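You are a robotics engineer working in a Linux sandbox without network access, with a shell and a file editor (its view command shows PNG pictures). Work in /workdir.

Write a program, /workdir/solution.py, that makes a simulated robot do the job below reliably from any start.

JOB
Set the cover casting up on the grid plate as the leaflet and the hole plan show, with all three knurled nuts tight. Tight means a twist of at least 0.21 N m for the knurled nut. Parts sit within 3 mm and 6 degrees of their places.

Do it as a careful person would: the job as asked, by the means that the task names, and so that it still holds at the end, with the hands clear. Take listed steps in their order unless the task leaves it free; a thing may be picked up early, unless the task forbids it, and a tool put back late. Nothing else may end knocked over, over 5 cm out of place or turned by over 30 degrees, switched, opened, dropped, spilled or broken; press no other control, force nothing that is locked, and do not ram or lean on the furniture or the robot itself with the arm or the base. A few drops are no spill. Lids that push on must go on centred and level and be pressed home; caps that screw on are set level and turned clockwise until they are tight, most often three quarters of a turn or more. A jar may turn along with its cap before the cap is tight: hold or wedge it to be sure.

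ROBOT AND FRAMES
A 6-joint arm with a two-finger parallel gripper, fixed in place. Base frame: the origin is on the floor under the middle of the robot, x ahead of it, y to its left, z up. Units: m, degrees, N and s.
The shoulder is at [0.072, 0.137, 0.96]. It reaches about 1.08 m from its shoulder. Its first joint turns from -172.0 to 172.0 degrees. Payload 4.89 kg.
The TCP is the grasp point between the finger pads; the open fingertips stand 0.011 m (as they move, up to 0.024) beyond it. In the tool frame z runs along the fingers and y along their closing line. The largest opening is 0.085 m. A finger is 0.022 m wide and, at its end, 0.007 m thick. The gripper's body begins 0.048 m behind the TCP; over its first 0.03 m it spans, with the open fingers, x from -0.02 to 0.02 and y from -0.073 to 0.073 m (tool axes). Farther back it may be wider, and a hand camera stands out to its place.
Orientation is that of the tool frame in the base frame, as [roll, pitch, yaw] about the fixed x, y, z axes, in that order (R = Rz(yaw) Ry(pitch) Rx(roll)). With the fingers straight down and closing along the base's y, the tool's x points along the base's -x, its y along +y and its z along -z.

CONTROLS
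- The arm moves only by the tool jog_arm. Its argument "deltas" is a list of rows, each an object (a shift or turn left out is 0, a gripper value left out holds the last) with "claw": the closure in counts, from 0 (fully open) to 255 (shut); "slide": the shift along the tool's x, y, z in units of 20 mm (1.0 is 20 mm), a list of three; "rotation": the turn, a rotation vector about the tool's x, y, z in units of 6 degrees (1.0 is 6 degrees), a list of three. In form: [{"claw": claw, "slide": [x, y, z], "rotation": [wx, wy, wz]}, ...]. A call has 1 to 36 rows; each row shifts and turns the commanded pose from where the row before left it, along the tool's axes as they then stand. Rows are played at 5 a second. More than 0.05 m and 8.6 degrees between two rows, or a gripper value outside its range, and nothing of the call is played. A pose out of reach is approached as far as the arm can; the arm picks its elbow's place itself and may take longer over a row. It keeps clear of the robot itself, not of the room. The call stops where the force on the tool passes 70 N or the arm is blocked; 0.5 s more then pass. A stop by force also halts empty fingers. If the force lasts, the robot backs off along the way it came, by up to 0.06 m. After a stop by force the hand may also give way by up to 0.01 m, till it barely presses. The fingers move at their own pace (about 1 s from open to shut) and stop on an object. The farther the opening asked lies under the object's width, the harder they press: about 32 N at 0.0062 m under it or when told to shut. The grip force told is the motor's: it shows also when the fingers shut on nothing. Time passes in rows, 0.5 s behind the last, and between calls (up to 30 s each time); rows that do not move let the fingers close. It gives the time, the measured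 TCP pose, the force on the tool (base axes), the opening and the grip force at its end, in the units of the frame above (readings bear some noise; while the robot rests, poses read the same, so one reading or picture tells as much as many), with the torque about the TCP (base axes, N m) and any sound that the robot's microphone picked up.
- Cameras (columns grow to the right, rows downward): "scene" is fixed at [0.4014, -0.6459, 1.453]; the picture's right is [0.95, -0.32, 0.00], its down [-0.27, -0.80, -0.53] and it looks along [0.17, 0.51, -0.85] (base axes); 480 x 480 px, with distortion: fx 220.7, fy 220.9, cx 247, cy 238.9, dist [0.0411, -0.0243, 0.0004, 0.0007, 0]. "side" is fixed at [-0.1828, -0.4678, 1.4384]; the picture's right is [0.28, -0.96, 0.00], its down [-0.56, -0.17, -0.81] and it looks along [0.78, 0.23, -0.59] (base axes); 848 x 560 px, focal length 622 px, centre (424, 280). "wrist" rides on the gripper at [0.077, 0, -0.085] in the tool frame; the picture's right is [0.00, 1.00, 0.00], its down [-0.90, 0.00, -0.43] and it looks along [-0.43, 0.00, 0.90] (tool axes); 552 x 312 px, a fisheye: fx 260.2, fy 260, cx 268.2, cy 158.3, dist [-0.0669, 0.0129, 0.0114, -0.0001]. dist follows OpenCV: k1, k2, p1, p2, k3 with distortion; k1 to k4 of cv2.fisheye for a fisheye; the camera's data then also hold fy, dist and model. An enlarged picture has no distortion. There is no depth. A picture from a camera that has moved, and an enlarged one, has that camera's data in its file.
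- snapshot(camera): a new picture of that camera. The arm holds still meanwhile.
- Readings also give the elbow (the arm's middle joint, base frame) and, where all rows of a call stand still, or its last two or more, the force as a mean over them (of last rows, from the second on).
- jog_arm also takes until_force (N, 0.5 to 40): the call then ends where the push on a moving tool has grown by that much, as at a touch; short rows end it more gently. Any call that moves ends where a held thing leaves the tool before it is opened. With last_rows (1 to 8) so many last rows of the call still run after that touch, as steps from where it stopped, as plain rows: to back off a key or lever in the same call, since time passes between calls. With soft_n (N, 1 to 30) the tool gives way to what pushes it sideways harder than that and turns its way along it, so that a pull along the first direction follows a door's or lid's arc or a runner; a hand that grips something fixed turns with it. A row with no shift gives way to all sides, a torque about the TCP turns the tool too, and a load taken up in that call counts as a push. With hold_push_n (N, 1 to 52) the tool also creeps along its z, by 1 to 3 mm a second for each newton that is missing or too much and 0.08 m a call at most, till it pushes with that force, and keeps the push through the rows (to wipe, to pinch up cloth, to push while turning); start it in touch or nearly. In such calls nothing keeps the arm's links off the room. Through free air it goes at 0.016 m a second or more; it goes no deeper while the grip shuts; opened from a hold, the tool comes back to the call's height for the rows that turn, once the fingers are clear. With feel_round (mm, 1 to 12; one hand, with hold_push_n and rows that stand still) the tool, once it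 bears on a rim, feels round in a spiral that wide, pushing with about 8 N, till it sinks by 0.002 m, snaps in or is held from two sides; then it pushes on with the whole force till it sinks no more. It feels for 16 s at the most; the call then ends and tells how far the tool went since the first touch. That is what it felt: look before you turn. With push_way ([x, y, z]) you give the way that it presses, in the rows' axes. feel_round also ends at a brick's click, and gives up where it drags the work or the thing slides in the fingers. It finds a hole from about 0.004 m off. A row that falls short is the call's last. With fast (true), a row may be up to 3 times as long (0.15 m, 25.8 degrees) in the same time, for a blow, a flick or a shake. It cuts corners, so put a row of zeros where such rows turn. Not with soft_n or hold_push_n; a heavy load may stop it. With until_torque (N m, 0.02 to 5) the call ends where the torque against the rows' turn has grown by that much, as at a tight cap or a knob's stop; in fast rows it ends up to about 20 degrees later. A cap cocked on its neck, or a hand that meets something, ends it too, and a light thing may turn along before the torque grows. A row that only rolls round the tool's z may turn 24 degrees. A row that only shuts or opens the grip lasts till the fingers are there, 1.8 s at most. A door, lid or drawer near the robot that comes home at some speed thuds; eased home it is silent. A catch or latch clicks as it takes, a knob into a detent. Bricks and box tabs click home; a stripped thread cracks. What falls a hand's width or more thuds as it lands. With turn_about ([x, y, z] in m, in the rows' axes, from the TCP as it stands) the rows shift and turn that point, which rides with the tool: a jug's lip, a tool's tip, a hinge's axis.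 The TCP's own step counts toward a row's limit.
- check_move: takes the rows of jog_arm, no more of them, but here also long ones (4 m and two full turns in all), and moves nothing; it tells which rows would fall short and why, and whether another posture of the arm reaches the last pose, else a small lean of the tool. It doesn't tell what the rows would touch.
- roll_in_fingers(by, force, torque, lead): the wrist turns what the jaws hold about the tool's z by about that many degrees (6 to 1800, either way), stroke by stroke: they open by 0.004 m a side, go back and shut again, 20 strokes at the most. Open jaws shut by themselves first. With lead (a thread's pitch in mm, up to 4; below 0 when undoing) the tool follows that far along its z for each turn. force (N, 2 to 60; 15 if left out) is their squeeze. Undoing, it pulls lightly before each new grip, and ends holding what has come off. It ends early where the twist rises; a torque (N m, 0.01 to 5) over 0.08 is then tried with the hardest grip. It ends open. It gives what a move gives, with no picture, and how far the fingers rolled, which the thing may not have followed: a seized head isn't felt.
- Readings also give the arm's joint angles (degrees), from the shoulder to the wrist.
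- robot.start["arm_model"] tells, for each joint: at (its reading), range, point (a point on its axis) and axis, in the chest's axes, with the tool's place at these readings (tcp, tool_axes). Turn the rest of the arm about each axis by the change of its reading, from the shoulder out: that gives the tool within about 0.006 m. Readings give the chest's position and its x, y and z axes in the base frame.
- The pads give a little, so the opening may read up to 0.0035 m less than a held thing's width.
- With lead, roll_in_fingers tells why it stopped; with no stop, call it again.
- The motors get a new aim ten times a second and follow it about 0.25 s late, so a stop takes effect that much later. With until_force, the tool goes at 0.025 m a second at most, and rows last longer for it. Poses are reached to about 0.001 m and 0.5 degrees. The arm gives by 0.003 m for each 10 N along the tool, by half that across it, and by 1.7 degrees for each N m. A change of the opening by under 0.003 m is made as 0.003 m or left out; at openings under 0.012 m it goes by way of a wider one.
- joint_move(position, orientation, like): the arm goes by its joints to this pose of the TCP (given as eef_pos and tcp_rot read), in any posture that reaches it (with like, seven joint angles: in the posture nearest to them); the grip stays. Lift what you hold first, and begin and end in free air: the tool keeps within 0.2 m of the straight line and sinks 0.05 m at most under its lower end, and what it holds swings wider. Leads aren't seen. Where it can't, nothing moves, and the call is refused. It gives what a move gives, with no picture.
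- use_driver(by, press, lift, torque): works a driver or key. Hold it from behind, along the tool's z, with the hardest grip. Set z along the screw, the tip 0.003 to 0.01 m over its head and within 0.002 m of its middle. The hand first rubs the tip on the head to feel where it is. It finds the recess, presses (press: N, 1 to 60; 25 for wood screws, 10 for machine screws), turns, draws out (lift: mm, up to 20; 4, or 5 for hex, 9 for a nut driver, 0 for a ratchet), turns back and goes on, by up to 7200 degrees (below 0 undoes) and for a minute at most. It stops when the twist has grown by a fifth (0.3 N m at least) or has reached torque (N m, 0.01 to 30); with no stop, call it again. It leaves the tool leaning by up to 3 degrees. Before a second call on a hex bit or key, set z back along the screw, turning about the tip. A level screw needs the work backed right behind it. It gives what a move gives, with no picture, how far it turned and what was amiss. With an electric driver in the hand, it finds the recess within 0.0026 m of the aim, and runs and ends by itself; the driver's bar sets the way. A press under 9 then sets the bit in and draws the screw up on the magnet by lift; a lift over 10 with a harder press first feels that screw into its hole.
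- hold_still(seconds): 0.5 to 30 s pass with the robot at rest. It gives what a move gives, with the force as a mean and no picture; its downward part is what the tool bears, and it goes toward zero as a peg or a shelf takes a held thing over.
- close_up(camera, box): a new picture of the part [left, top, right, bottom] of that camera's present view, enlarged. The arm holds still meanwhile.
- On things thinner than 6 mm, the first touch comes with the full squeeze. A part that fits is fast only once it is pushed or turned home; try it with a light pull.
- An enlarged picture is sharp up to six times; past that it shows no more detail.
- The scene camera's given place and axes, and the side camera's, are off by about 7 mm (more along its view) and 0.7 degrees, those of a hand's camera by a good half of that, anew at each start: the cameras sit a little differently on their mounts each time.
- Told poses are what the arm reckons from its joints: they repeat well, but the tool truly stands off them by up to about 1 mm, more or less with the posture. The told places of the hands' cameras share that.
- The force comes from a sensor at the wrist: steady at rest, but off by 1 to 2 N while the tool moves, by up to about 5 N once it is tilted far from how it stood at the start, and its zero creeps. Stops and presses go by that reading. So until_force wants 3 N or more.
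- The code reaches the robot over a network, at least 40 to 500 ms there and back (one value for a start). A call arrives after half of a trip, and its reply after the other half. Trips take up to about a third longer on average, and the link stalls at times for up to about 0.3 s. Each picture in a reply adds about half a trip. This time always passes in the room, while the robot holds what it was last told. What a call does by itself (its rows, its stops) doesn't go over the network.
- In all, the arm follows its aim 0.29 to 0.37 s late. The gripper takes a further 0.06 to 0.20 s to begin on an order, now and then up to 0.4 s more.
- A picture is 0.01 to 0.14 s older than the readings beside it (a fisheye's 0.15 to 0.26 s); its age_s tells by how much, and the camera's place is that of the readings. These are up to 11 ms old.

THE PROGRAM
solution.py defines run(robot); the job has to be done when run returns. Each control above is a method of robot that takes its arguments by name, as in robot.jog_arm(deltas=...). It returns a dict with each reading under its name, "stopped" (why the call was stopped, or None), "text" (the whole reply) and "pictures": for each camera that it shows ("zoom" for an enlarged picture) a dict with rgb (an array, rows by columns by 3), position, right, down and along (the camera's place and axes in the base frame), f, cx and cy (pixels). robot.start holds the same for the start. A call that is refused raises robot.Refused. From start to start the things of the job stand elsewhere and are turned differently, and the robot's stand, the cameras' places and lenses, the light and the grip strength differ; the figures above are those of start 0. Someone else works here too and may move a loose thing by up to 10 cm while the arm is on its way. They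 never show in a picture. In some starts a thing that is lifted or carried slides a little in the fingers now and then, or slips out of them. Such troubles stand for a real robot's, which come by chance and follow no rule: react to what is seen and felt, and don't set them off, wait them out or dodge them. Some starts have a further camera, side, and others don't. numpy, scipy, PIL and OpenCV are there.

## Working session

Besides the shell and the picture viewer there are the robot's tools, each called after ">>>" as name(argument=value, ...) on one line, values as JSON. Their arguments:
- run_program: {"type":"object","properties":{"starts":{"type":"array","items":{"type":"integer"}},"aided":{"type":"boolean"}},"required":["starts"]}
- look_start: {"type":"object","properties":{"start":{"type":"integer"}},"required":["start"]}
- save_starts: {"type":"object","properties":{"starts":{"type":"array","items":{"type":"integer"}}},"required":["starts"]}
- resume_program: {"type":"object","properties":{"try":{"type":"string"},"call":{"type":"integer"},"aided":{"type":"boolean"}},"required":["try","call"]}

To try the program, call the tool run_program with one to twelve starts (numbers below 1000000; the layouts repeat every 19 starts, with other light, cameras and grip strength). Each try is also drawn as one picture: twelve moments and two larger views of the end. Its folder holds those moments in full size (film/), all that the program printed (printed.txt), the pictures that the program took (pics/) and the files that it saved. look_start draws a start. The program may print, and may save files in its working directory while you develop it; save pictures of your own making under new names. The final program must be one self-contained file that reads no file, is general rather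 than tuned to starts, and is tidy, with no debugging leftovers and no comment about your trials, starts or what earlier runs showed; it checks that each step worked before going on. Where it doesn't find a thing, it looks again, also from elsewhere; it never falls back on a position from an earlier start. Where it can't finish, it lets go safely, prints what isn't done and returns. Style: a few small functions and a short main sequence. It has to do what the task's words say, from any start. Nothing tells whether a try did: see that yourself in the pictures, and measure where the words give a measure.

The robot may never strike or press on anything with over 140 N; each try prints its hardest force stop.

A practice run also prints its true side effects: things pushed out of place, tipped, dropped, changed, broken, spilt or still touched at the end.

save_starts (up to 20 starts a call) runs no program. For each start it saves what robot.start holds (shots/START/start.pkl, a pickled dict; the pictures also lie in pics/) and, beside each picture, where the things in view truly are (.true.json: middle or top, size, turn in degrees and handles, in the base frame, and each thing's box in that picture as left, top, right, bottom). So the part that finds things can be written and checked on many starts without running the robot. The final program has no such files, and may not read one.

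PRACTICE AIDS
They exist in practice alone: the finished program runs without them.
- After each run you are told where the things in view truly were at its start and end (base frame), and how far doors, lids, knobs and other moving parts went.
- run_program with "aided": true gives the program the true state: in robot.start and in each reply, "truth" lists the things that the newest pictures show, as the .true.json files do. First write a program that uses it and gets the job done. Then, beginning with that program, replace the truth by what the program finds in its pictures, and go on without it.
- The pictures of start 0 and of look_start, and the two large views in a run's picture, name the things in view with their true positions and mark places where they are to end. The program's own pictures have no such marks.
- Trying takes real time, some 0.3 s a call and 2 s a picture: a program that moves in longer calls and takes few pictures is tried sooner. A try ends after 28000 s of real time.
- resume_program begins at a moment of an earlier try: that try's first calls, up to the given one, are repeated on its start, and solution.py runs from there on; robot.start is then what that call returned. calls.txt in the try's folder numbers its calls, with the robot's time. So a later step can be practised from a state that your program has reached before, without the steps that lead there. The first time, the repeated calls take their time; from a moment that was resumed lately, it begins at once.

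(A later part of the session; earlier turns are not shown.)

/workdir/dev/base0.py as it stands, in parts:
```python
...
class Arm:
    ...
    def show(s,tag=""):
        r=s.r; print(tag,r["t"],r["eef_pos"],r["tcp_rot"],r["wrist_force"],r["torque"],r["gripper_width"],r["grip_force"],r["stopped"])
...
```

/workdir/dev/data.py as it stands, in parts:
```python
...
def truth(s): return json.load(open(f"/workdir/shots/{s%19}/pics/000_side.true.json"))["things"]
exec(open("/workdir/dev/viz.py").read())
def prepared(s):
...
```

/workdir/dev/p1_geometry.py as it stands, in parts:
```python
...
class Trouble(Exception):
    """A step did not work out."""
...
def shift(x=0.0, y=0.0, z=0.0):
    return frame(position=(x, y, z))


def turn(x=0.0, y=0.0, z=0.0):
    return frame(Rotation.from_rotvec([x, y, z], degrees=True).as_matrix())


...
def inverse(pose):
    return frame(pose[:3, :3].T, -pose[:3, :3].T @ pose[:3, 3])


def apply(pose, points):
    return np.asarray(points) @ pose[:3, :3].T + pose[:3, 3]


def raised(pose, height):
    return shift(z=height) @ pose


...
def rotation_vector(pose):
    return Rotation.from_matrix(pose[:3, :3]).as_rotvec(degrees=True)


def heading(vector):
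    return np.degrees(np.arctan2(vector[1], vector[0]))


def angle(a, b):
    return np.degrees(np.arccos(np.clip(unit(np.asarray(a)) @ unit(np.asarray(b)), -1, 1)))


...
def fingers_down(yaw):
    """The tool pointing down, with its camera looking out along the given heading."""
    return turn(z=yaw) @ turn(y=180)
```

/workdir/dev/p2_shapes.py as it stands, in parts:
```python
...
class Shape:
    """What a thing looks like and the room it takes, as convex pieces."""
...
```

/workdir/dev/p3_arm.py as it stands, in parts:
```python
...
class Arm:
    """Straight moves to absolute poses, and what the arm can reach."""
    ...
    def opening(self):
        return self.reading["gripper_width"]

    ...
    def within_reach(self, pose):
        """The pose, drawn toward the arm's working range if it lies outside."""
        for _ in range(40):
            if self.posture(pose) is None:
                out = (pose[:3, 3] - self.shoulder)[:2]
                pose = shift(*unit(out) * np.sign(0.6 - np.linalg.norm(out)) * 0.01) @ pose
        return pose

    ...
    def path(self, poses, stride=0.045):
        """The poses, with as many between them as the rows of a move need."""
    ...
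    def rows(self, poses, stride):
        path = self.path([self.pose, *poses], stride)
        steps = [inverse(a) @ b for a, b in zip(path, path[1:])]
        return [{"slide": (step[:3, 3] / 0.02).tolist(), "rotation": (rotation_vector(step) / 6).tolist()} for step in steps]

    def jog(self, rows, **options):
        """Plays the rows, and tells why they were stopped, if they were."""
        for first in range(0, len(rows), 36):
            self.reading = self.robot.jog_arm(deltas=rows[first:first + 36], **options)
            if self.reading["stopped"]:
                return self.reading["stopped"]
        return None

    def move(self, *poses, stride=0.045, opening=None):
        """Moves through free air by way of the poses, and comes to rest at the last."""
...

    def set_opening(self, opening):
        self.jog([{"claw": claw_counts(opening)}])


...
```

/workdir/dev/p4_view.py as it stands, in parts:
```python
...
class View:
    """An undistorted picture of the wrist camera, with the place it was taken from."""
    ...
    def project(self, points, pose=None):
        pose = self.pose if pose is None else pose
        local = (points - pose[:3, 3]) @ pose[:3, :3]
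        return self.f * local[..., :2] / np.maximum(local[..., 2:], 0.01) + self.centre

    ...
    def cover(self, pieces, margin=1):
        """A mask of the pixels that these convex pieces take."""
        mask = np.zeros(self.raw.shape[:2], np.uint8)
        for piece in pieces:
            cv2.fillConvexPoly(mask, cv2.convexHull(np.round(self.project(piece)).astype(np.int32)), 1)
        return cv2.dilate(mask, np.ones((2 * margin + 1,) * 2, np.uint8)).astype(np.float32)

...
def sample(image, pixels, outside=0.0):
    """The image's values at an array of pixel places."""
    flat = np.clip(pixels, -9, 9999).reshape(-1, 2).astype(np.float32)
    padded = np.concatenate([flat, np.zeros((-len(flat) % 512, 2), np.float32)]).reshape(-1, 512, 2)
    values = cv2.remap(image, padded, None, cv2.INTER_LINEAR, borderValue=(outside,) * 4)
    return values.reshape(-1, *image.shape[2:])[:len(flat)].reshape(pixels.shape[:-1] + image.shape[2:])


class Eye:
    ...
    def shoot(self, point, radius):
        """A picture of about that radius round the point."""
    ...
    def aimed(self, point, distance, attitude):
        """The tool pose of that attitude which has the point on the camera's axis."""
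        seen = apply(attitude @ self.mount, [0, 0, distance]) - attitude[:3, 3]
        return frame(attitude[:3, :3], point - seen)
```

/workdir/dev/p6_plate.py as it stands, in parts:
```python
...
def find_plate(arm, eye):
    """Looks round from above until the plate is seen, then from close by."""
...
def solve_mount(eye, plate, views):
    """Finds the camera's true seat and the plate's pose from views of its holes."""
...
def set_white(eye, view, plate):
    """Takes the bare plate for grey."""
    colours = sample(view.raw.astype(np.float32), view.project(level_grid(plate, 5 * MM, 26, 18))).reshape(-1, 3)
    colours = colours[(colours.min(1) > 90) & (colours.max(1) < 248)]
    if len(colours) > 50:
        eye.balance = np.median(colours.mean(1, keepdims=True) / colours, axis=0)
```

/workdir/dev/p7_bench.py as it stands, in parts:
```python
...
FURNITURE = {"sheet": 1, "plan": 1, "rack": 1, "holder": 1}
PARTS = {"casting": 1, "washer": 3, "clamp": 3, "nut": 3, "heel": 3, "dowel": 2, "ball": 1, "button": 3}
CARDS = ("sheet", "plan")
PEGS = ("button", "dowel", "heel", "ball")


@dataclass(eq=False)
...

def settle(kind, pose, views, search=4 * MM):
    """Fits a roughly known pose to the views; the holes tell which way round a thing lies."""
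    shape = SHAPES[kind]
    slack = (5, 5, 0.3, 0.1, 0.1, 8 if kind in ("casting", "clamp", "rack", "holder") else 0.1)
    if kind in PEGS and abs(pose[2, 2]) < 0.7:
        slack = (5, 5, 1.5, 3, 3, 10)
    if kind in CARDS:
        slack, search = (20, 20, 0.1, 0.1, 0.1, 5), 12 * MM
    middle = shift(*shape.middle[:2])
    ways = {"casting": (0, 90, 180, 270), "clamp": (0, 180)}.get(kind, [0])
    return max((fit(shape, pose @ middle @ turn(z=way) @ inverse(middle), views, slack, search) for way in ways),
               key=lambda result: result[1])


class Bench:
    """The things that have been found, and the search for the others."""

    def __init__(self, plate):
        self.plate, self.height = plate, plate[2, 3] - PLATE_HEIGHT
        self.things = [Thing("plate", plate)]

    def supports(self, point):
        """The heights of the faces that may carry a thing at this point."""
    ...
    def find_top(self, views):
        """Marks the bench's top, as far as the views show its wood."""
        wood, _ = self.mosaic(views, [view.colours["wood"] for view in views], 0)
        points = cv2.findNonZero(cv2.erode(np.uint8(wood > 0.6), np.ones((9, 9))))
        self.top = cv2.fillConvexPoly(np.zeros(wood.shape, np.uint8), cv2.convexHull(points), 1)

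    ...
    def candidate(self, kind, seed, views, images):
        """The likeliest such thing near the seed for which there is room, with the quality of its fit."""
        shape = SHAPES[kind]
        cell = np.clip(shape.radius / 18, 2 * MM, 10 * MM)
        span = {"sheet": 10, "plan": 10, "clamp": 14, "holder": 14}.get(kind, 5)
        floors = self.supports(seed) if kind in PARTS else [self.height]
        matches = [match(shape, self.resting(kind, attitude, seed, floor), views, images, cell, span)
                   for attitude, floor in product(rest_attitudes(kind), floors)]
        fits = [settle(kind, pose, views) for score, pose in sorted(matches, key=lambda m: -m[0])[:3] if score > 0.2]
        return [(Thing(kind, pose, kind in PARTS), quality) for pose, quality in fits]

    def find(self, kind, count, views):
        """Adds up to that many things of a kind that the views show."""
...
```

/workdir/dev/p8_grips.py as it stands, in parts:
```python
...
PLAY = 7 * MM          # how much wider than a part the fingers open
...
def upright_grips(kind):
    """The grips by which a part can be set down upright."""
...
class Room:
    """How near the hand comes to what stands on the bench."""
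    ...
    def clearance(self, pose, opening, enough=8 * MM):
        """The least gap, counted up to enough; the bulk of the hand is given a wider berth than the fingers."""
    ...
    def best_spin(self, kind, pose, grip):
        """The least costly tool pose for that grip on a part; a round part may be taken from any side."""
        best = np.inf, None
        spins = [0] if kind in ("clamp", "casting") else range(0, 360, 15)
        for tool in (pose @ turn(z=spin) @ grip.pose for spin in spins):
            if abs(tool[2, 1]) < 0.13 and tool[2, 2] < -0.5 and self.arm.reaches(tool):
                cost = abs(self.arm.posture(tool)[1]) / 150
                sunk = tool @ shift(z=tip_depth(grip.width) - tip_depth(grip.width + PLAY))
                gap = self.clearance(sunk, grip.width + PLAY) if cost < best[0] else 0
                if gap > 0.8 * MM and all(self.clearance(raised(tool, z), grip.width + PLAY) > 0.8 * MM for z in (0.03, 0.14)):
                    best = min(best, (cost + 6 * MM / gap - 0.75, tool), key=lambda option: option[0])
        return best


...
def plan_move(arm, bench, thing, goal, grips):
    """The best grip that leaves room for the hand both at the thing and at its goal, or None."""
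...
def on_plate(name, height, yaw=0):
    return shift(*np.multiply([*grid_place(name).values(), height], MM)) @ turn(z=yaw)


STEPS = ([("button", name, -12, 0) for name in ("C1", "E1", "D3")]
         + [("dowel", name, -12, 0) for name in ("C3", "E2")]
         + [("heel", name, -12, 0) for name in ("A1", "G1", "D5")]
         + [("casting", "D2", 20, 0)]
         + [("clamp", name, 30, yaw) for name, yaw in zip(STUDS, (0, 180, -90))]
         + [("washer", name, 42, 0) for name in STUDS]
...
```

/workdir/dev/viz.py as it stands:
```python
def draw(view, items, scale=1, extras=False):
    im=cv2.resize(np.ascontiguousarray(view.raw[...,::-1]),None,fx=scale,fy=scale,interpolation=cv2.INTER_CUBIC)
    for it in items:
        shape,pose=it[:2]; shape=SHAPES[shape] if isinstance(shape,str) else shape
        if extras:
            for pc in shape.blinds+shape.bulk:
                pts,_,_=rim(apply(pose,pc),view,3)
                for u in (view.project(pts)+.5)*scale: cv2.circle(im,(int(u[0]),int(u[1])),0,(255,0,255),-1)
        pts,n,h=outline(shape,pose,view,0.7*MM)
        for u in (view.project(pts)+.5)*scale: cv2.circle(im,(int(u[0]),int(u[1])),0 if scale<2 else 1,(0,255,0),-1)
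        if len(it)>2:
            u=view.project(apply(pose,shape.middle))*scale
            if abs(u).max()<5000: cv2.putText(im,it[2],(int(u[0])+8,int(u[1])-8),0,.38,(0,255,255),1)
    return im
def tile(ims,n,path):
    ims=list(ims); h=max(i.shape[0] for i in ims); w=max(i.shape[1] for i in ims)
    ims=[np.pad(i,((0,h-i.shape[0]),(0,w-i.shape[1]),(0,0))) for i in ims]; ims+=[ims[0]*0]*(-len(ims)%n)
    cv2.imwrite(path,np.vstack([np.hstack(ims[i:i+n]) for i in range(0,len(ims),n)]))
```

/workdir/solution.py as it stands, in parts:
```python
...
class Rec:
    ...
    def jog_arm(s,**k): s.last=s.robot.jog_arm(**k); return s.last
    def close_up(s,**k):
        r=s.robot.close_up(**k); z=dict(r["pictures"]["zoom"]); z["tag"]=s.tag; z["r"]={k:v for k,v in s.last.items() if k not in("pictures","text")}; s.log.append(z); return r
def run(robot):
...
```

```bash
cd /workdir/dev; python3 - <<'EOF'
p='/workdir/dev/p7_bench.py'; s=open(p).read()
a=s.index("def settle(kind"); b=s.index("class Bench:")
s=s[:a]+'''def refit(kind, pose, views):
    """Fits a resting thing to the views, leaving it only the freedom that it has."""
    if kind in CARDS:
        return fit(SHAPES[kind], pose, views, (20, 20, 0.1, 0.1, 0.1, 5), 12 * MM)
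    if kind in PEGS and abs(pose[2, 2]) < 0.7:
        return fit(SHAPES[kind], pose, views, (5, 5, 1.5 if len(views) > 1 else 0.3, 3, 3, 10))
    return fit(SHAPES[kind], pose, views, (5, 5, 0.3, 0.1, 0.1, 0.1 if kind in ROUND else 8))


def right_way_round(kind, pose, views):
    """Fits a thing that was matched by its outline; the holes tell which way round it lies."""
    middle = shift(*SHAPES[kind].middle[:2])
    ways = {"casting": (0, 90, 180, 270), "clamp": (0, 180)}.get(kind, [0])
    return max((refit(kind, pose @ middle @ turn(z=way) @ inverse(middle), views) for way in ways), key=lambda result: result[1])


'''+s[b:]
s=s.replace("settle(kind, pose, views) for score","right_way_round(kind, pose, views) for score")
s=s.replace('''PEGS = ("button", "dowel", "heel", "ball")
''','''PEGS = ("button", "dowel", "heel", "ball")
ROUND = PEGS + ("washer", "nut")
''')
s+='''
    def take_stock(self, views):
        """Finds the loose parts anew, and any fixed thing that is still unknown."""
        self.things = [thing for thing in self.things if not thing.loose]
        self.find_top(views)
        for kind, count in {**FURNITURE, **PARTS}.items():
            missing = count - sum(thing.kind == kind for thing in self.things)
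            if missing:
                self.find(kind, missing, views)

    def plate_seen(self, view):
        """The plate's pose as this view has it, from the holes that nothing hides."""
        hidden = view.cover([solid for thing in self.things[1:] for solid in thing.solids], 3)
        holes = [hole for hole in SHAPES["plate"].holes if not sample(hidden, view.project(apply(self.plate, hole))).any()]
        return fit(Shape("pale", [], bulk=SHAPES["plate"].bulk, holes=holes), self.plate, [view], (2, 2, 0.2, 0.02, 0.02, 0.1), 3 * MM)
'''
open(p,'w').write(s)
p='/workdir/dev/p8_grips.py'; s=open(p).read()
s=s.replace('''spins = [0] if kind in ("clamp", "casting") else range(0, 360, 15)''','''spins = range(0, 360, 15) if kind in ROUND else [0]''')
open(p,'w').write(s)
p='/workdir/dev/p3_arm.py'; s=open(p).read()
s=s.replace('''    def set_opening(self, opening):''','''    def feel_to(self, pose, force, stride=1.5 * MM):
        """Moves slowly toward the pose; tells whether a touch ended the move."""
        return self.jog(self.rows([pose], stride) + [{"slide": [0, 0, 0]}] * 2, until_force=force) is not None

    def set_opening(self, opening):''')
open(p,'w').write(s)
EOF
cat > p9_job.py <<'EOF'


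# ---------------------------------------------------------------- the job

ENTRY = {"casting": 15 * MM, "clamp": 28 * MM, "washer": 16 * MM, "nut": 9 * MM, **dict.fromkeys(PEGS, 12 * MM)}


class Job:
    """Looking, fetching and setting down."""

    def __init__(self, robot):
        self.robot, self.arm = robot, Arm(robot)
        self.eye = Eye(self.arm)
        self.bench = None
        self.held = None

    def get_bearings(self):
        """Finds the plate, the camera's true seat and everything on the bench."""
        plate, close = find_plate(self.arm, self.eye), []
        for yaw, lean in ((80, 0), (0, 20), (-80, 0)):
            self.arm.move(self.eye.aimed(plate[:3, 3], 0.26, fingers_down(heading(plate[:3, 1]) + yaw) @ turn(y=lean)))
            close.append(self.eye.shoot(plate[:3, 3], 0.13))
        set_white(self.eye, close[1], plate)
        self.bench = Bench(solve_mount(self.eye, plate, close))
        wide = self.overview()
        self.bench = Bench(solve_mount(self.eye, self.bench.plate, close + wide[1:-1]))
        self.bench.take_stock(wide)

    def overview(self):
        """Pictures of the whole bench, from a row of places high above it."""
        plate, views = self.bench.plate, []
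        way = np.sign(apply(inverse(plate), self.arm.pose[:3, 3])[0]) or 1
        for x in way * np.linspace(0.4, -0.4, 5):
            self.travel(self.arm.within_reach(plate @ shift(x, -0.013, 0.29) @ fingers_down(90)), opening=0.085)
            views.append(self.eye.shoot(apply(plate, [x, -0.03, 0]), 0.27))
        return views

    def travel(self, goal, opening=None):
        """Goes up, across clear of the studs and the cards, and down to the goal."""
        room, start = Room(self.arm, self.bench, without=self.held and self.held.thing), self.arm.pose
        load = apply(self.held.pose, self.held.thing.shape.corners) if self.held else [[0, 0, 0.025]]
        for lift, draw in ((0.0, 0.0), (0.0, 0.07), (0.06, 0.12), (0.15, 0.15)):
            up, over = (raised(pose, max(self.bench.plate[2, 3] + 0.075 + lift - apply(pose, load)[:, 2].min(), 0)) for pose in (start, goal))
            backs = [np.clip(apply(inverse(self.bench.plate), pose[:3, 3])[1] + 0.05, 0, draw) for pose in (up, over)]
            way = [up] + [shift(*-back * self.bench.plate[:3, 1]) @ pose for back, pose in zip(backs, (up, over)) if draw] + [over]
            if all(room.clearance(pose, max(opening or 0, self.arm.opening)) > 2 * MM
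                   and room.tree.query(apply(pose, load))[0].min() > 6 * MM for pose in self.arm.path(way, 0.02)):
                return self.arm.move(*way, goal, opening=opening)
        raise Trouble("no clear way was found")

    def pick(self, plan):
        """Looks at the part once more from just above it, grips it and lifts it."""
        thing, grip = plan.thing, plan.grip
        self.travel(raised(plan.take, 0.07), opening=grip.width + PLAY)
        pose, quality = refit(thing.kind, thing.pose, [self.eye.shoot(thing.middle, thing.shape.radius + 0.035)])
        if quality < 0.45:
            raise Trouble(f"the {thing.kind} is not where it was")
        take, thing.pose = pose @ inverse(thing.pose) @ plan.take, pose
        self.arm.move(raised(take, 0.045))
        if self.arm.feel_to(take, 5, stride=4 * MM):
            raise Trouble(f"the fingers met something on their way to the {thing.kind}")
        self.arm.set_opening(0)
        if not -4.5 * MM < self.arm.opening - grip.width < 1.5 * MM:
            raise Trouble(f"the fingers did not close on the {thing.kind}")
        self.held = Held(thing, inverse(grip.pose))
        self.arm.move(raised(self.arm.pose, 0.03), stride=0.01)

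    def line_up(self, plan):
        """Holds the part over its place and sees how both truly stand; gives the tool's pose with the part home."""
        kind, shape = plan.thing.kind, plan.thing.shape
        home = plan.put @ inverse(plan.grip.pose)
        self.travel(raised(plan.put, ENTRY[kind] + (0.022 if kind in PEGS else 0.012)))
        hand = self.arm.pose
        view = self.eye.shoot(apply(hand @ self.held.pose, [0, 0, 0]), shape.radius + 0.04)
        plate, _ = self.bench.plate_seen(view)
        pose, quality = fit(shape, hand @ self.held.pose, [view], (2, 0.7, 2, 0.5, 3, 0.1 if kind in ROUND else 1), axes=hand)
        if quality < 0.4:
            raise Trouble(f"the {kind} is not in the fingers as it was")
        self.held.pose = inverse(hand) @ pose
        return plate @ inverse(self.bench.plate) @ home @ inverse(self.held.pose)

    def seat(self, home, entry):
        """Lowers the part home, feeling round for the hole if it lands on a rim."""
        self.arm.move(raised(home, entry + 3 * MM))
        self.arm.feel_to(raised(home, -2 * MM), 8)
        if self.arm.pose[2, 3] - home[2, 3] > 2 * MM:
            down = (-UP @ self.arm.pose[:3, :3]).tolist()
            self.arm.jog([{"slide": [0, 0, 0]}] * 5, hold_push_n=10, feel_round=4, push_way=down)
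        if self.arm.pose[2, 3] - home[2, 3] > 2 * MM:
            raise Trouble("the part did not go home")

    def screw_down(self, home, entry):
        self.arm.move(raised(home, entry + 3 * MM))
        self.arm.feel_to(home, 4, stride=1 * MM)
        for _ in range(4):
            self.arm.reading = self.robot.roll_in_fingers(by=1800, force=20, torque=0.35, lead=1.25)
            if self.arm.reading["stopped"]:
                break

    def let_go(self, width):
        self.arm.set_opening(width + PLAY)
        self.held = None
        self.arm.move(raised(self.arm.pose, 0.05), stride=0.015)

    def install(self, kind, goal):
        loose = [thing for thing in self.bench.things if thing.loose and thing.kind == kind]
        plans = [plan_move(self.arm, self.bench, thing, goal, upright_grips(kind)) for thing in loose]
        plan = min(filter(None, plans), key=lambda plan: plan.cost)
        self.pick(plan)
        home = self.line_up(plan)
        (self.screw_down if kind == "nut" else self.seat)(home, ENTRY[kind])
        self.let_go(plan.grip.width)
        plan.thing.pose, plan.thing.loose = goal, False
        refit(kind, goal, [self.eye.shoot(plan.thing.middle, plan.thing.shape.radius + 0.035)])


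@dataclass
class Held:
    thing: Thing
    pose: np.ndarray   # in the tool's frame


def run(robot):
    job = Job(robot)
    job.get_bearings()
    for kind, name, height, yaw in STEPS:
        job.install(kind, job.bench.plate @ on_plate(name, height, yaw))
EOF
cat > tail.py <<'EOF'


# ======== development wrapper
import pickle, sys, time, traceback
exec(open("/workdir/dev/viz.py").read())
LOG = open("log.txt", "w", buffering=1)
def say(*a): print(*a, file=LOG)
class Rec:
    def __init__(s, robot): s.robot=robot; s.start=robot.start; s.Refused=robot.Refused; s.n=0; s.last=robot.start; s.pics=[]
    def __getattr__(s, name):
        def call(**k):
            r=getattr(s.robot,name)(**k); s.n+=1
            if name=="close_up":
                z=r["pictures"]["zoom"]; z["n"]=s.n; s.pics.append((s.n,z,s.last.get("gripper_width"))); return r
            if name=="check_move": return r
            s.last=r
            o={a:b for a,b in k.items() if a!="deltas"}
            say(f"  #{s.n} t={r['t']:.0f} {name} rows={len(k.get('deltas',[]))} {o if o else ''} pos={r['eef_pos']} F={r['wrist_force']} T={r['torque']} w={r['gripper_width']} g={r['grip_force']} stop={r['stopped']}")
            if name!="jog_arm" or "feel_round" in k or "sound" in r["text"].lower(): say("     ",r["text"].replace("\n"," | ")[:700])
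            return r
        return call
_fit=fit; _View=View.__init__
def _init(self,picture,eye): _View(self,picture,eye); self.n=picture.get("n",0); self.drawn=[]
View.__init__=_init
def fit(shape,pose,views,slack,search=4*MM,axes=np.eye(4)):
    p,q=_fit(shape,pose,views,slack,search,axes)
    if len(views)==1 and JOB and JOB[0].bench is not None and len(JOB[0].bench.things)>1:
        v=views[0]; kind=next((k for k,x in SHAPES.items() if x is shape),"plate"); A=axes[:3,:3]
        d=(apply(p,shape.middle)-apply(pose,shape.middle))@A*1000; r=rotation_vector(p@inverse(pose))@A
        say(f"  fit #{v.n} {kind} q={q:.2f} d={d.round(1)} r={r.round(1)}")
        v.drawn.append((shape,p)); cv2.imwrite(f"fit{v.n:03d}.jpg",draw(v,v.drawn))
    return p,q
JOB=[]; _job=Job.__init__
def _jinit(self,robot): _job(self,robot); JOB.append(self)
Job.__init__=_jinit
def _trace(cls,name,show):
    f=getattr(cls,name)
    def g(self,*a,**k):
        say(name,show(self,*a,**k))
        try: return f(self,*a,**k)
        except Trouble as e: say("  TROUBLE in",name,":",e); raise
    setattr(cls,name,g)
def _rel(p): return np.round(apply(inverse(JOB[0].bench.plate),p)*1000)
_trace(Job,"pick",lambda s,p,*a,**k:f"{p.thing.kind} at {_rel(p.thing.middle)} cost {p.cost:.1f} lean {angle(p.take[:3,2],-UP):.0f}/{angle(p.put[:3,2],-UP):.0f}")
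_trace(Job,"line_up",lambda s,p,*a,**k:f"to {_rel((p.put@inverse(p.grip.pose))[:3,3])}")
_trace(Job,"seat",lambda s,h,*a,**k:f"home {h[:3,3].round(4)}")
_trace(Job,"screw_down",lambda s,h,*a,**k:f"home {h[:3,3].round(4)}")
_stock=Bench.take_stock
def _take(self,views,*a,**k):
    _stock(self,views,*a,**k)
    say("stock:"," ".join(f"{t.kind}{_rel(t.middle)[:2]}{'L' if abs(t.pose[2,2])<.7 else ''}" for t in self.things if t.loose or t.kind in FURNITURE))
    tile([draw(v,[(t.kind,t.pose) for t in self.things]) for v in views],3,f"stock{views[0].n:03d}.jpg")
Bench.take_stock=_take
_run=run
def run(robot):
    rec=Rec(robot)
    try: _run(rec)
    except Exception: say(traceback.format_exc()); print(traceback.format_exc()[-600:])
    j=JOB[0]
    pickle.dump(dict(pics=rec.pics,start={k:v for k,v in robot.start.items() if k!="pictures"},wrist=robot.start["pictures"]["wrist"],
        correction=j.eye.correction,balance=j.eye.balance,things=[(t.kind,t.pose,t.loose) for t in j.bench.things] if j.bench else None),open("log.pkl","wb"))
EOF
cat > build.py <<'EOF'
import glob,sys
s="".join(open(f).read() for f in sorted(glob.glob("/workdir/dev/p[0-9]*_*.py")))
if sys.argv[1]!="final": s+=open("/workdir/dev/tail.py").read()
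for extra in sys.argv[2:]: s+=open(extra).read()
compile(s,"solution.py","exec"); open("/workdir/solution.py","w").write(s); print(len(s.splitlines()),"lines")
EOF
python3 build.py dev
```

```text
1131 lines
```

>>> run_program(starts=[5,18])

```text
start 5: the program ran to its end; ended at 101 s after 37 calls; force stops 0; side effects: none; picture: runs/007_start5/film.png
truly, at the start (base frame, m): rest button middle [0.851, 0.04, 0.756], turned -105.0 degrees; rest button middle [0.686, 0.002, 0.756], turned 120.0 degrees; rest button middle [0.872, -0.083, 0.756], turned -166.0 degrees; bullet dowel middle [0.767, -0.217, 0.763], turned -33.0 degrees; bullet dowel middle [0.626, 0.032, 0.763], turned -167.0 degrees; heel post middle [0.619, -0.082, 0.764], turned -120.0 degrees; heel post middle [0.545, -0.056, 0.764], turned -74.0 degrees; heel post middle [0.838, -0.247, 0.764], turned -10.0 degrees; probe ball post middle [0.429, -0.228, 0.766], turned -115.0 degrees; cover casting middle [0.391, -0.578, 0.756], turned -40.0 degrees; strap clamp middle [0.3, -0.348, 0.746], turned 9.0 degrees; thick washer middle [0.219, -0.424, 0.755], turned -135.0 degrees; strap clamp middle [0.155, -0.498, 0.746], turned -45.0 degrees; thick washer middle [0.255, -0.46, 0.755], turned -135.0 degrees; strap clamp middle [0.373, -0.405, 0.746], turned -145.0 degrees; thick washer middle [0.29, -0.495, 0.755], turned -135.0 degrees
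truly, at the end (base frame, m): rest button middle [0.541, -0.201, 0.766], turned -90.0 degrees; rest button middle [0.686, 0.002, 0.756], turned 120.0 degrees; rest button middle [0.872, -0.083, 0.756], turned -166.0 degrees; bullet dowel middle [0.767, -0.217, 0.763], turned -33.0 degrees; bullet dowel middle [0.626, 0.032, 0.763], turned -167.0 degrees; heel post middle [0.619, -0.082, 0.764], turned -120.0 degrees; heel post middle [0.545, -0.056, 0.764], turned -74.0 degrees; heel post middle [0.838, -0.247, 0.764], turned -10.0 degrees; probe ball post middle [0.429, -0.228, 0.766], turned -115.0 degrees; cover casting middle [0.391, -0.578, 0.756], turned -40.0 degrees; strap clamp middle [0.3, -0.348, 0.746], turned 9.0 degrees; thick washer middle [0.219, -0.424, 0.755], turned -135.0 degrees; strap clamp middle [0.155, -0.498, 0.746], turned -45.0 degrees; thick washer middle [0.255, -0.46, 0.755], turned -135.0 degrees; strap clamp middle [0.373, -0.405, 0.746], turned -145.0 degrees; thick washer middle [0.29, -0.495, 0.755], turned -135.0 degrees
 run
    try: _run(rec)
         ~~~~^^^^^
  File "solution.py", line 1070, in run
    job.install(kind, job.bench.plate @ on_plate(name, height, yaw))
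    ~~~~~~~~~~~^^^^^^^^^^^^^^^^^^^^^^^^^^^^^^^^^^^^^^^^^^^^^^^^^^^^^
  File "solution.py", line 1052, in install
    self.pick(plan)
    ~~~~~~~~~^^^^^^
  File "solution.py", line 1110, in g
    try: return f(self,*a,**k)
                ~^^^^^^^^^^^^^
  File "solution.py", line 1004, in pick
    raise Trouble(f"the fingers met something on their way to the {thing.kind}")
<run_path>.Trouble: the fingers met something on their way to the button

start 18: the program ran to its end; ended at 1183 s after 278 calls; force stops 0; side effects: none; picture: runs/007_start18/film.png
truly, at the start (base frame, m): rest button middle [0.527, -0.266, 0.756], turned 50.0 degrees; rest button middle [0.691, -0.031, 0.756], turned 178.0 degrees; rest button middle [0.819, -0.302, 0.756], turned 121.0 degrees; bullet dowel middle [0.948, -0.18, 0.763], turned -116.0 degrees; bullet dowel middle [0.918, -0.023, 0.763], turned -100.0 degrees; heel post middle [0.622, -0.158, 0.764], turned -6.0 degrees; heel post middle [0.75, -0.28, 0.764], turned -95.0 degrees; heel post middle [0.709, -0.253, 0.764], turned 124.0 degrees; probe ball post middle [0.688, -0.219, 0.766], turned 129.0 degrees; cover casting middle [0.463, -0.592, 0.756], turned 42.0 degrees; strap clamp middle [0.167, -0.653, 0.746], turned -107.0 degrees; thick washer middle [0.255, -0.53, 0.755], turned -135.0 degrees; strap clamp middle [0.383, -0.489, 0.746], turned -168.0 degrees; thick washer middle [0.29, -0.566, 0.755], turned -135.0 degrees; strap clamp middle [0.452, -0.285, 0.746], turned 95.0 degrees; thick washer middle [0.325, -0.601, 0.755], turned -135.0 degrees
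truly, at the end (base frame, m): rest button middle [0.52, -0.364, 0.766], turned -10.0 degrees; rest button middle [0.576, -0.308, 0.766], turned -152.0 degrees; rest button middle [0.604, -0.392, 0.766], turned 106.0 degrees; bullet dowel middle [0.548, -0.393, 0.773], turned -116.0 degrees; bullet dowel middle [0.633, -0.364, 0.773], turned -130.0 degrees; heel post middle [0.633, -0.251, 0.774], turned 53.0 degrees; heel post middle [0.463, -0.421, 0.774], turned 175.0 degrees; heel post middle [0.661, -0.449, 0.774], turned 110.0 degrees; probe ball post middle [0.576, -0.534, 0.776], turned 71.0 degrees; cover casting middle [0.576, -0.364, 0.798], turned -135.0 degrees; strap clamp middle [0.607, -0.278, 0.798], turned 45.0 degrees; thick washer middle [0.633, -0.421, 0.807], turned -135.0 degrees; strap clamp middle [0.635, -0.422, 0.798], turned -45.0 degrees; thick washer middle [0.491, -0.393, 0.807], turned 135.0 degrees; strap clamp middle [0.491, -0.394, 0.798], turned -135.0 degrees; thick washer middle [0.604, -0.28, 0.807], turned -45.0 degrees
```

```bash
cd /workdir/runs; cat 007_start5/log.txt | cut -c1-230 | tail -42 | head -30; echo; grep -n "" 007_start18/log.txt | cut -c1-220 | sed -n 12,44p
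```

```text
  #19 t=34 jog_arm rows=9  pos=[0.2793, -0.5622, 1.0529] F=[0.2, -0.2, -0.5] T=[0.02, 0.05, -0.01] w=0.0851 g=0.1 stop=None
stock: sheet[203. 300.] plan[-236.  309.] rack[-300.  -20.] holder[ 345. -100.] casting[332.  80.] washer[345. -50.] washer[ 345. -150.] washer[ 345. -100.] clamp[ 443. -143.] clamp[ 234. -147.] clamp[223. -55.] nut[456.  13.] nut
pick button at [-430.  -31.   -5.] cost 1.6 lean 0/0
  #21 t=71 jog_arm rows=23  pos=[0.8496, 0.0419, 0.8496] F=[0.1, -0.1, 0.8] T=[0.01, 0.03, 0.0] w=0.0272 g=0.1 stop=None
  fit #22 button q=1.00 d=[-0.7  0.4 -0.1] r=[0. 0. 0.]
  #23 t=72 jog_arm rows=3  pos=[0.8518, 0.0382, 0.8251] F=[0.4, 0.0, 0.1] T=[-0.01, 0.09, 0.03] w=0.0272 g=0.0 stop=None
  #24 t=76 jog_arm rows=14 {'until_force': 5} pos=[0.8518, 0.0385, 0.7792] F=[0.5, 0.1, 0.4] T=[-0.01, 0.1, 0.0] w=0.0272 g=0.0 stop=None
  #25 t=77 jog_arm rows=1  pos=[0.8518, 0.0385, 0.7794] F=[0.2, -0.5, 0.5] T=[0.01, 0.04, 0.01] w=0.0193 g=21.0 stop=None
  #26 t=79 jog_arm rows=6  pos=[0.8519, 0.0376, 0.8087] F=[-0.3, -0.3, -1.2] T=[0.05, -0.04, 0.0] w=0.0193 g=20.5 stop=None
line_up to [-40. -80. -12.]
  #27 t=83 jog_arm rows=15  pos=[0.5406, -0.2019, 0.8226] F=[0.0, -0.5, -0.8] T=[0.08, 0.02, 0.01] w=0.0193 g=20.5 stop=None
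  fit #28 plate q=0.98 d=[-0.2 -0.1  0.1] r=[ 0. -0.  0.]
  fit #28 button q=0.61 d=[ 0.  -1.5  0.3] r=[-0.1  0.7  0. ]
seat home [ 0.5409 -0.2014  0.79  ]
  #29 t=85 jog_arm rows=3  pos=[0.5409, -0.2008, 0.8046] F=[0.4, -0.3, -0.5] T=[0.04, 0.07, 0.01] w=0.0193 g=20.3 stop=None
  #30 t=88 jog_arm rows=14 {'until_force': 8} pos=[0.5416, -0.2012, 0.7894] F=[0.0, -0.2, -0.1] T=[0.01, -0.02, 0.03] w=0.0193 g=21.3 stop=stopped in row 13: the force on the tool changed by as much as was asked; the commanded pos
  #31 t=90 jog_arm rows=1  pos=[0.5416, -0.2012, 0.7894] F=[0.1, 0.0, 0.3] T=[0.01, 0.02, 0.03] w=0.0277 g=0.1 stop=None
  #32 t=92 jog_arm rows=6  pos=[0.5415, -0.2008, 0.8397] F=[0.7, -0.2, -0.4] T=[0.02, 0.11, 0.0] w=0.0277 g=0.0 stop=None
  fit #33 button q=0.68 d=[ 0.  -0.2 -0.2] r=[-0. -0.  0.]
pick button at [-286. -120.   -5.] cost 1.9 lean 0/0
  #34 t=96 jog_arm rows=12  pos=[0.6875, -0.0006, 0.8502] F=[0.2, 0.2, -0.2] T=[-0.02, 0.04, -0.01] w=0.0277 g=0.1 stop=None
  fit #35 button q=0.63 d=[-1.   0.5 -0. ] r=[-0. -0.  0.]
  #36 t=98 jog_arm rows=3  pos=[0.6861, -0.0002, 0.8243] F=[-0.1, -0.5, -0.1] T=[0.09, -0.01, 0.03] w=0.0277 g=0.1 stop=None
  #37 t=101 jog_arm rows=14 {'until_force': 5} pos=[0.6859, -0.0006, 0.7818] F=[0.2, -0.6, 0.5] T=[0.09, 0.05, -0.01] w=0.0277 g=0.1 stop=stopped in row 14: the force on the tool changed by as much as was asked; the commanded pose
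  TROUBLE in pick : the fingers met something on their way to the button
Traceback (most recent call last):
  File "solution.py", line 1127, in run
    try: _run(rec)
         ~~~~^^^^^
  File "solution.py", line 1070, in run

12:stock: sheet[214. 289.] plan[-302.  285.] rack[-300.  -20.] holder[ 345. -100.] casting[241.  41.] washer[ 345. -150.] washer[345. -50.] washer[ 345. -100.] clamp[225. -88.] clamp[ 493. -126.] clamp[  31. -184.] nut[4
13:pick button at [-317. -194.   -6.] cost 1.6 lean 0/0
14:  #23 t=82 jog_arm rows=21  pos=[0.6925, -0.0302, 0.8488] F=[-0.6, -0.5, -0.8] T=[0.07, -0.1, 0.04] w=0.0273 g=0.0 stop=None
15:  fit #24 button q=0.98 d=[ 0.1  0.1 -0.2] r=[-0.  0.  0.]
16:  #25 t=85 jog_arm rows=3  pos=[0.6919, -0.0302, 0.8246] F=[0.1, 0.2, -0.7] T=[-0.03, -0.01, 0.03] w=0.0273 g=0.1 stop=None
17:  #26 t=89 jog_arm rows=14 {'until_force': 5} pos=[0.6918, -0.0303, 0.7805] F=[0.0, 0.3, -0.6] T=[-0.04, 0.0, 0.02] w=0.0273 g=0.1 stop=None
18:  #27 t=90 jog_arm rows=1  pos=[0.6918, -0.0303, 0.7806] F=[0.4, 0.5, -0.5] T=[-0.04, 0.03, 0.02] w=0.0191 g=33.8 stop=None
19:  #28 t=93 jog_arm rows=6  pos=[0.6916, -0.0302, 0.8107] F=[-0.1, -0.5, -2.3] T=[0.06, -0.02, 0.02] w=0.0191 g=33.5 stop=None
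20:line_up to [-40. -80. -12.]
21:  #29 t=97 jog_arm rows=13  pos=[0.5765, -0.306, 0.8239] F=[-0.8, 0.1, -0.9] T=[-0.02, -0.13, 0.04] w=0.0191 g=33.6 stop=None
22:  fit #30 plate q=0.98 d=[-0. -0.  0.] r=[-0. -0.  0.]
23:  fit #30 button q=0.77 d=[-0.8  0.9  1.4] r=[0.3 0.9 0. ]
24:seat home [ 0.5762 -0.308   0.7912]
25:  #31 t=99 jog_arm rows=3  pos=[0.5767, -0.3079, 0.8058] F=[-0.3, 0.2, -2.0] T=[-0.04, -0.06, 0.04] w=0.0191 g=33.7 stop=None
26:  #32 t=103 jog_arm rows=14 {'until_force': 8} pos=[0.5763, -0.3083, 0.7907] F=[1.6, 2.3, 1.1] T=[-0.11, -0.16, 0.03] w=0.0191 g=33.9 stop=None
27:  #33 t=105 jog_arm rows=1  pos=[0.5759, -0.3082, 0.7891] F=[-0.1, -0.3, -0.1] T=[0.04, 0.0, 0.03] w=0.0273 g=0.0 stop=None
28:  #34 t=107 jog_arm rows=6  pos=[0.5758, -0.3082, 0.8392] F=[-0.5, -0.3, -1.6] T=[0.03, -0.1, 0.0] w=0.0273 g=0.1 stop=None
29:  fit #35 button q=0.75 d=[-0.3 -0.3 -0.1] r=[-0.  0. -0.]
30:pick button at [ -35. -144.   -6.] cost 1.6 lean 0/0
31:  #36 t=112 jog_arm rows=12  pos=[0.5284, -0.2647, 0.8498] F=[-0.4, 0.2, -1.1] T=[-0.05, -0.08, 0.04] w=0.0273 g=0.0 stop=None
32:  fit #37 button q=0.72 d=[-0.1 -0.1 -0. ] r=[0. 0. 0.]
33:  #38 t=115 jog_arm rows=3  pos=[0.5277, -0.2651, 0.8249] F=[-0.8, -0.3, -0.8] T=[0.04, -0.1, 0.05] w=0.0273 g=0.0 stop=None
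34:  #39 t=119 jog_arm rows=14 {'until_force': 5} pos=[0.5276, -0.2645, 0.7805] F=[0.6, -0.6, 0.0] T=[0.08, 0.1, 0.02] w=0.0273 g=0.0 stop=None
35:  #40 t=120 jog_arm rows=1  pos=[0.5276, -0.2645, 0.7806] F=[0.3, -1.0, 0.1] T=[0.08, 0.07, 0.03] w=0.0199 g=33.7 stop=None
36:  #41 t=123 jog_arm rows=6  pos=[0.528, -0.265, 0.8106] F=[-0.3, 0.2, -1.8] T=[-0.04, -0.06, -0.01] w=0.0199 g=33.8 stop=None
37:line_up to [ 40. -80. -12.]
38:  #42 t=127 jog_arm rows=14  pos=[0.5204, -0.3633, 0.8238] F=[-0.6, -0.3, -1.3] T=[0.03, -0.07, 0.02] w=0.0199 g=33.7 stop=None
39:  fit #43 plate q=0.97 d=[-0.3 -0.  -0.1] r=[ 0. -0.  0.]
40:  fit #43 button q=0.59 d=[-0.3 -0.1  1.2] r=[0.3 0.4 0. ]
41:seat home [ 0.5203 -0.3629  0.7909]
42:  #44 t=130 jog_arm rows=3  pos=[0.5204, -0.3631, 0.806] F=[-0.2, -0.6, -2.0] T=[0.08, -0.04, 0.03] w=0.0199 g=33.9 stop=None
43:  #45 t=133 jog_arm rows=14 {'until_force': 8} pos=[0.52, -0.3631, 0.7906] F=[-0.9, 0.0, 1.0] T=[0.06, -0.09, 0.02] w=0.0199 g=33.8 stop=None
44:  #46 t=135 jog_arm rows=1  pos=[0.5203, -0.363, 0.789] F=[0.2, -0.1, -1.5] T=[0.0, 0.02, 0.04] w=0.0275 g=0.1 stop=None
```

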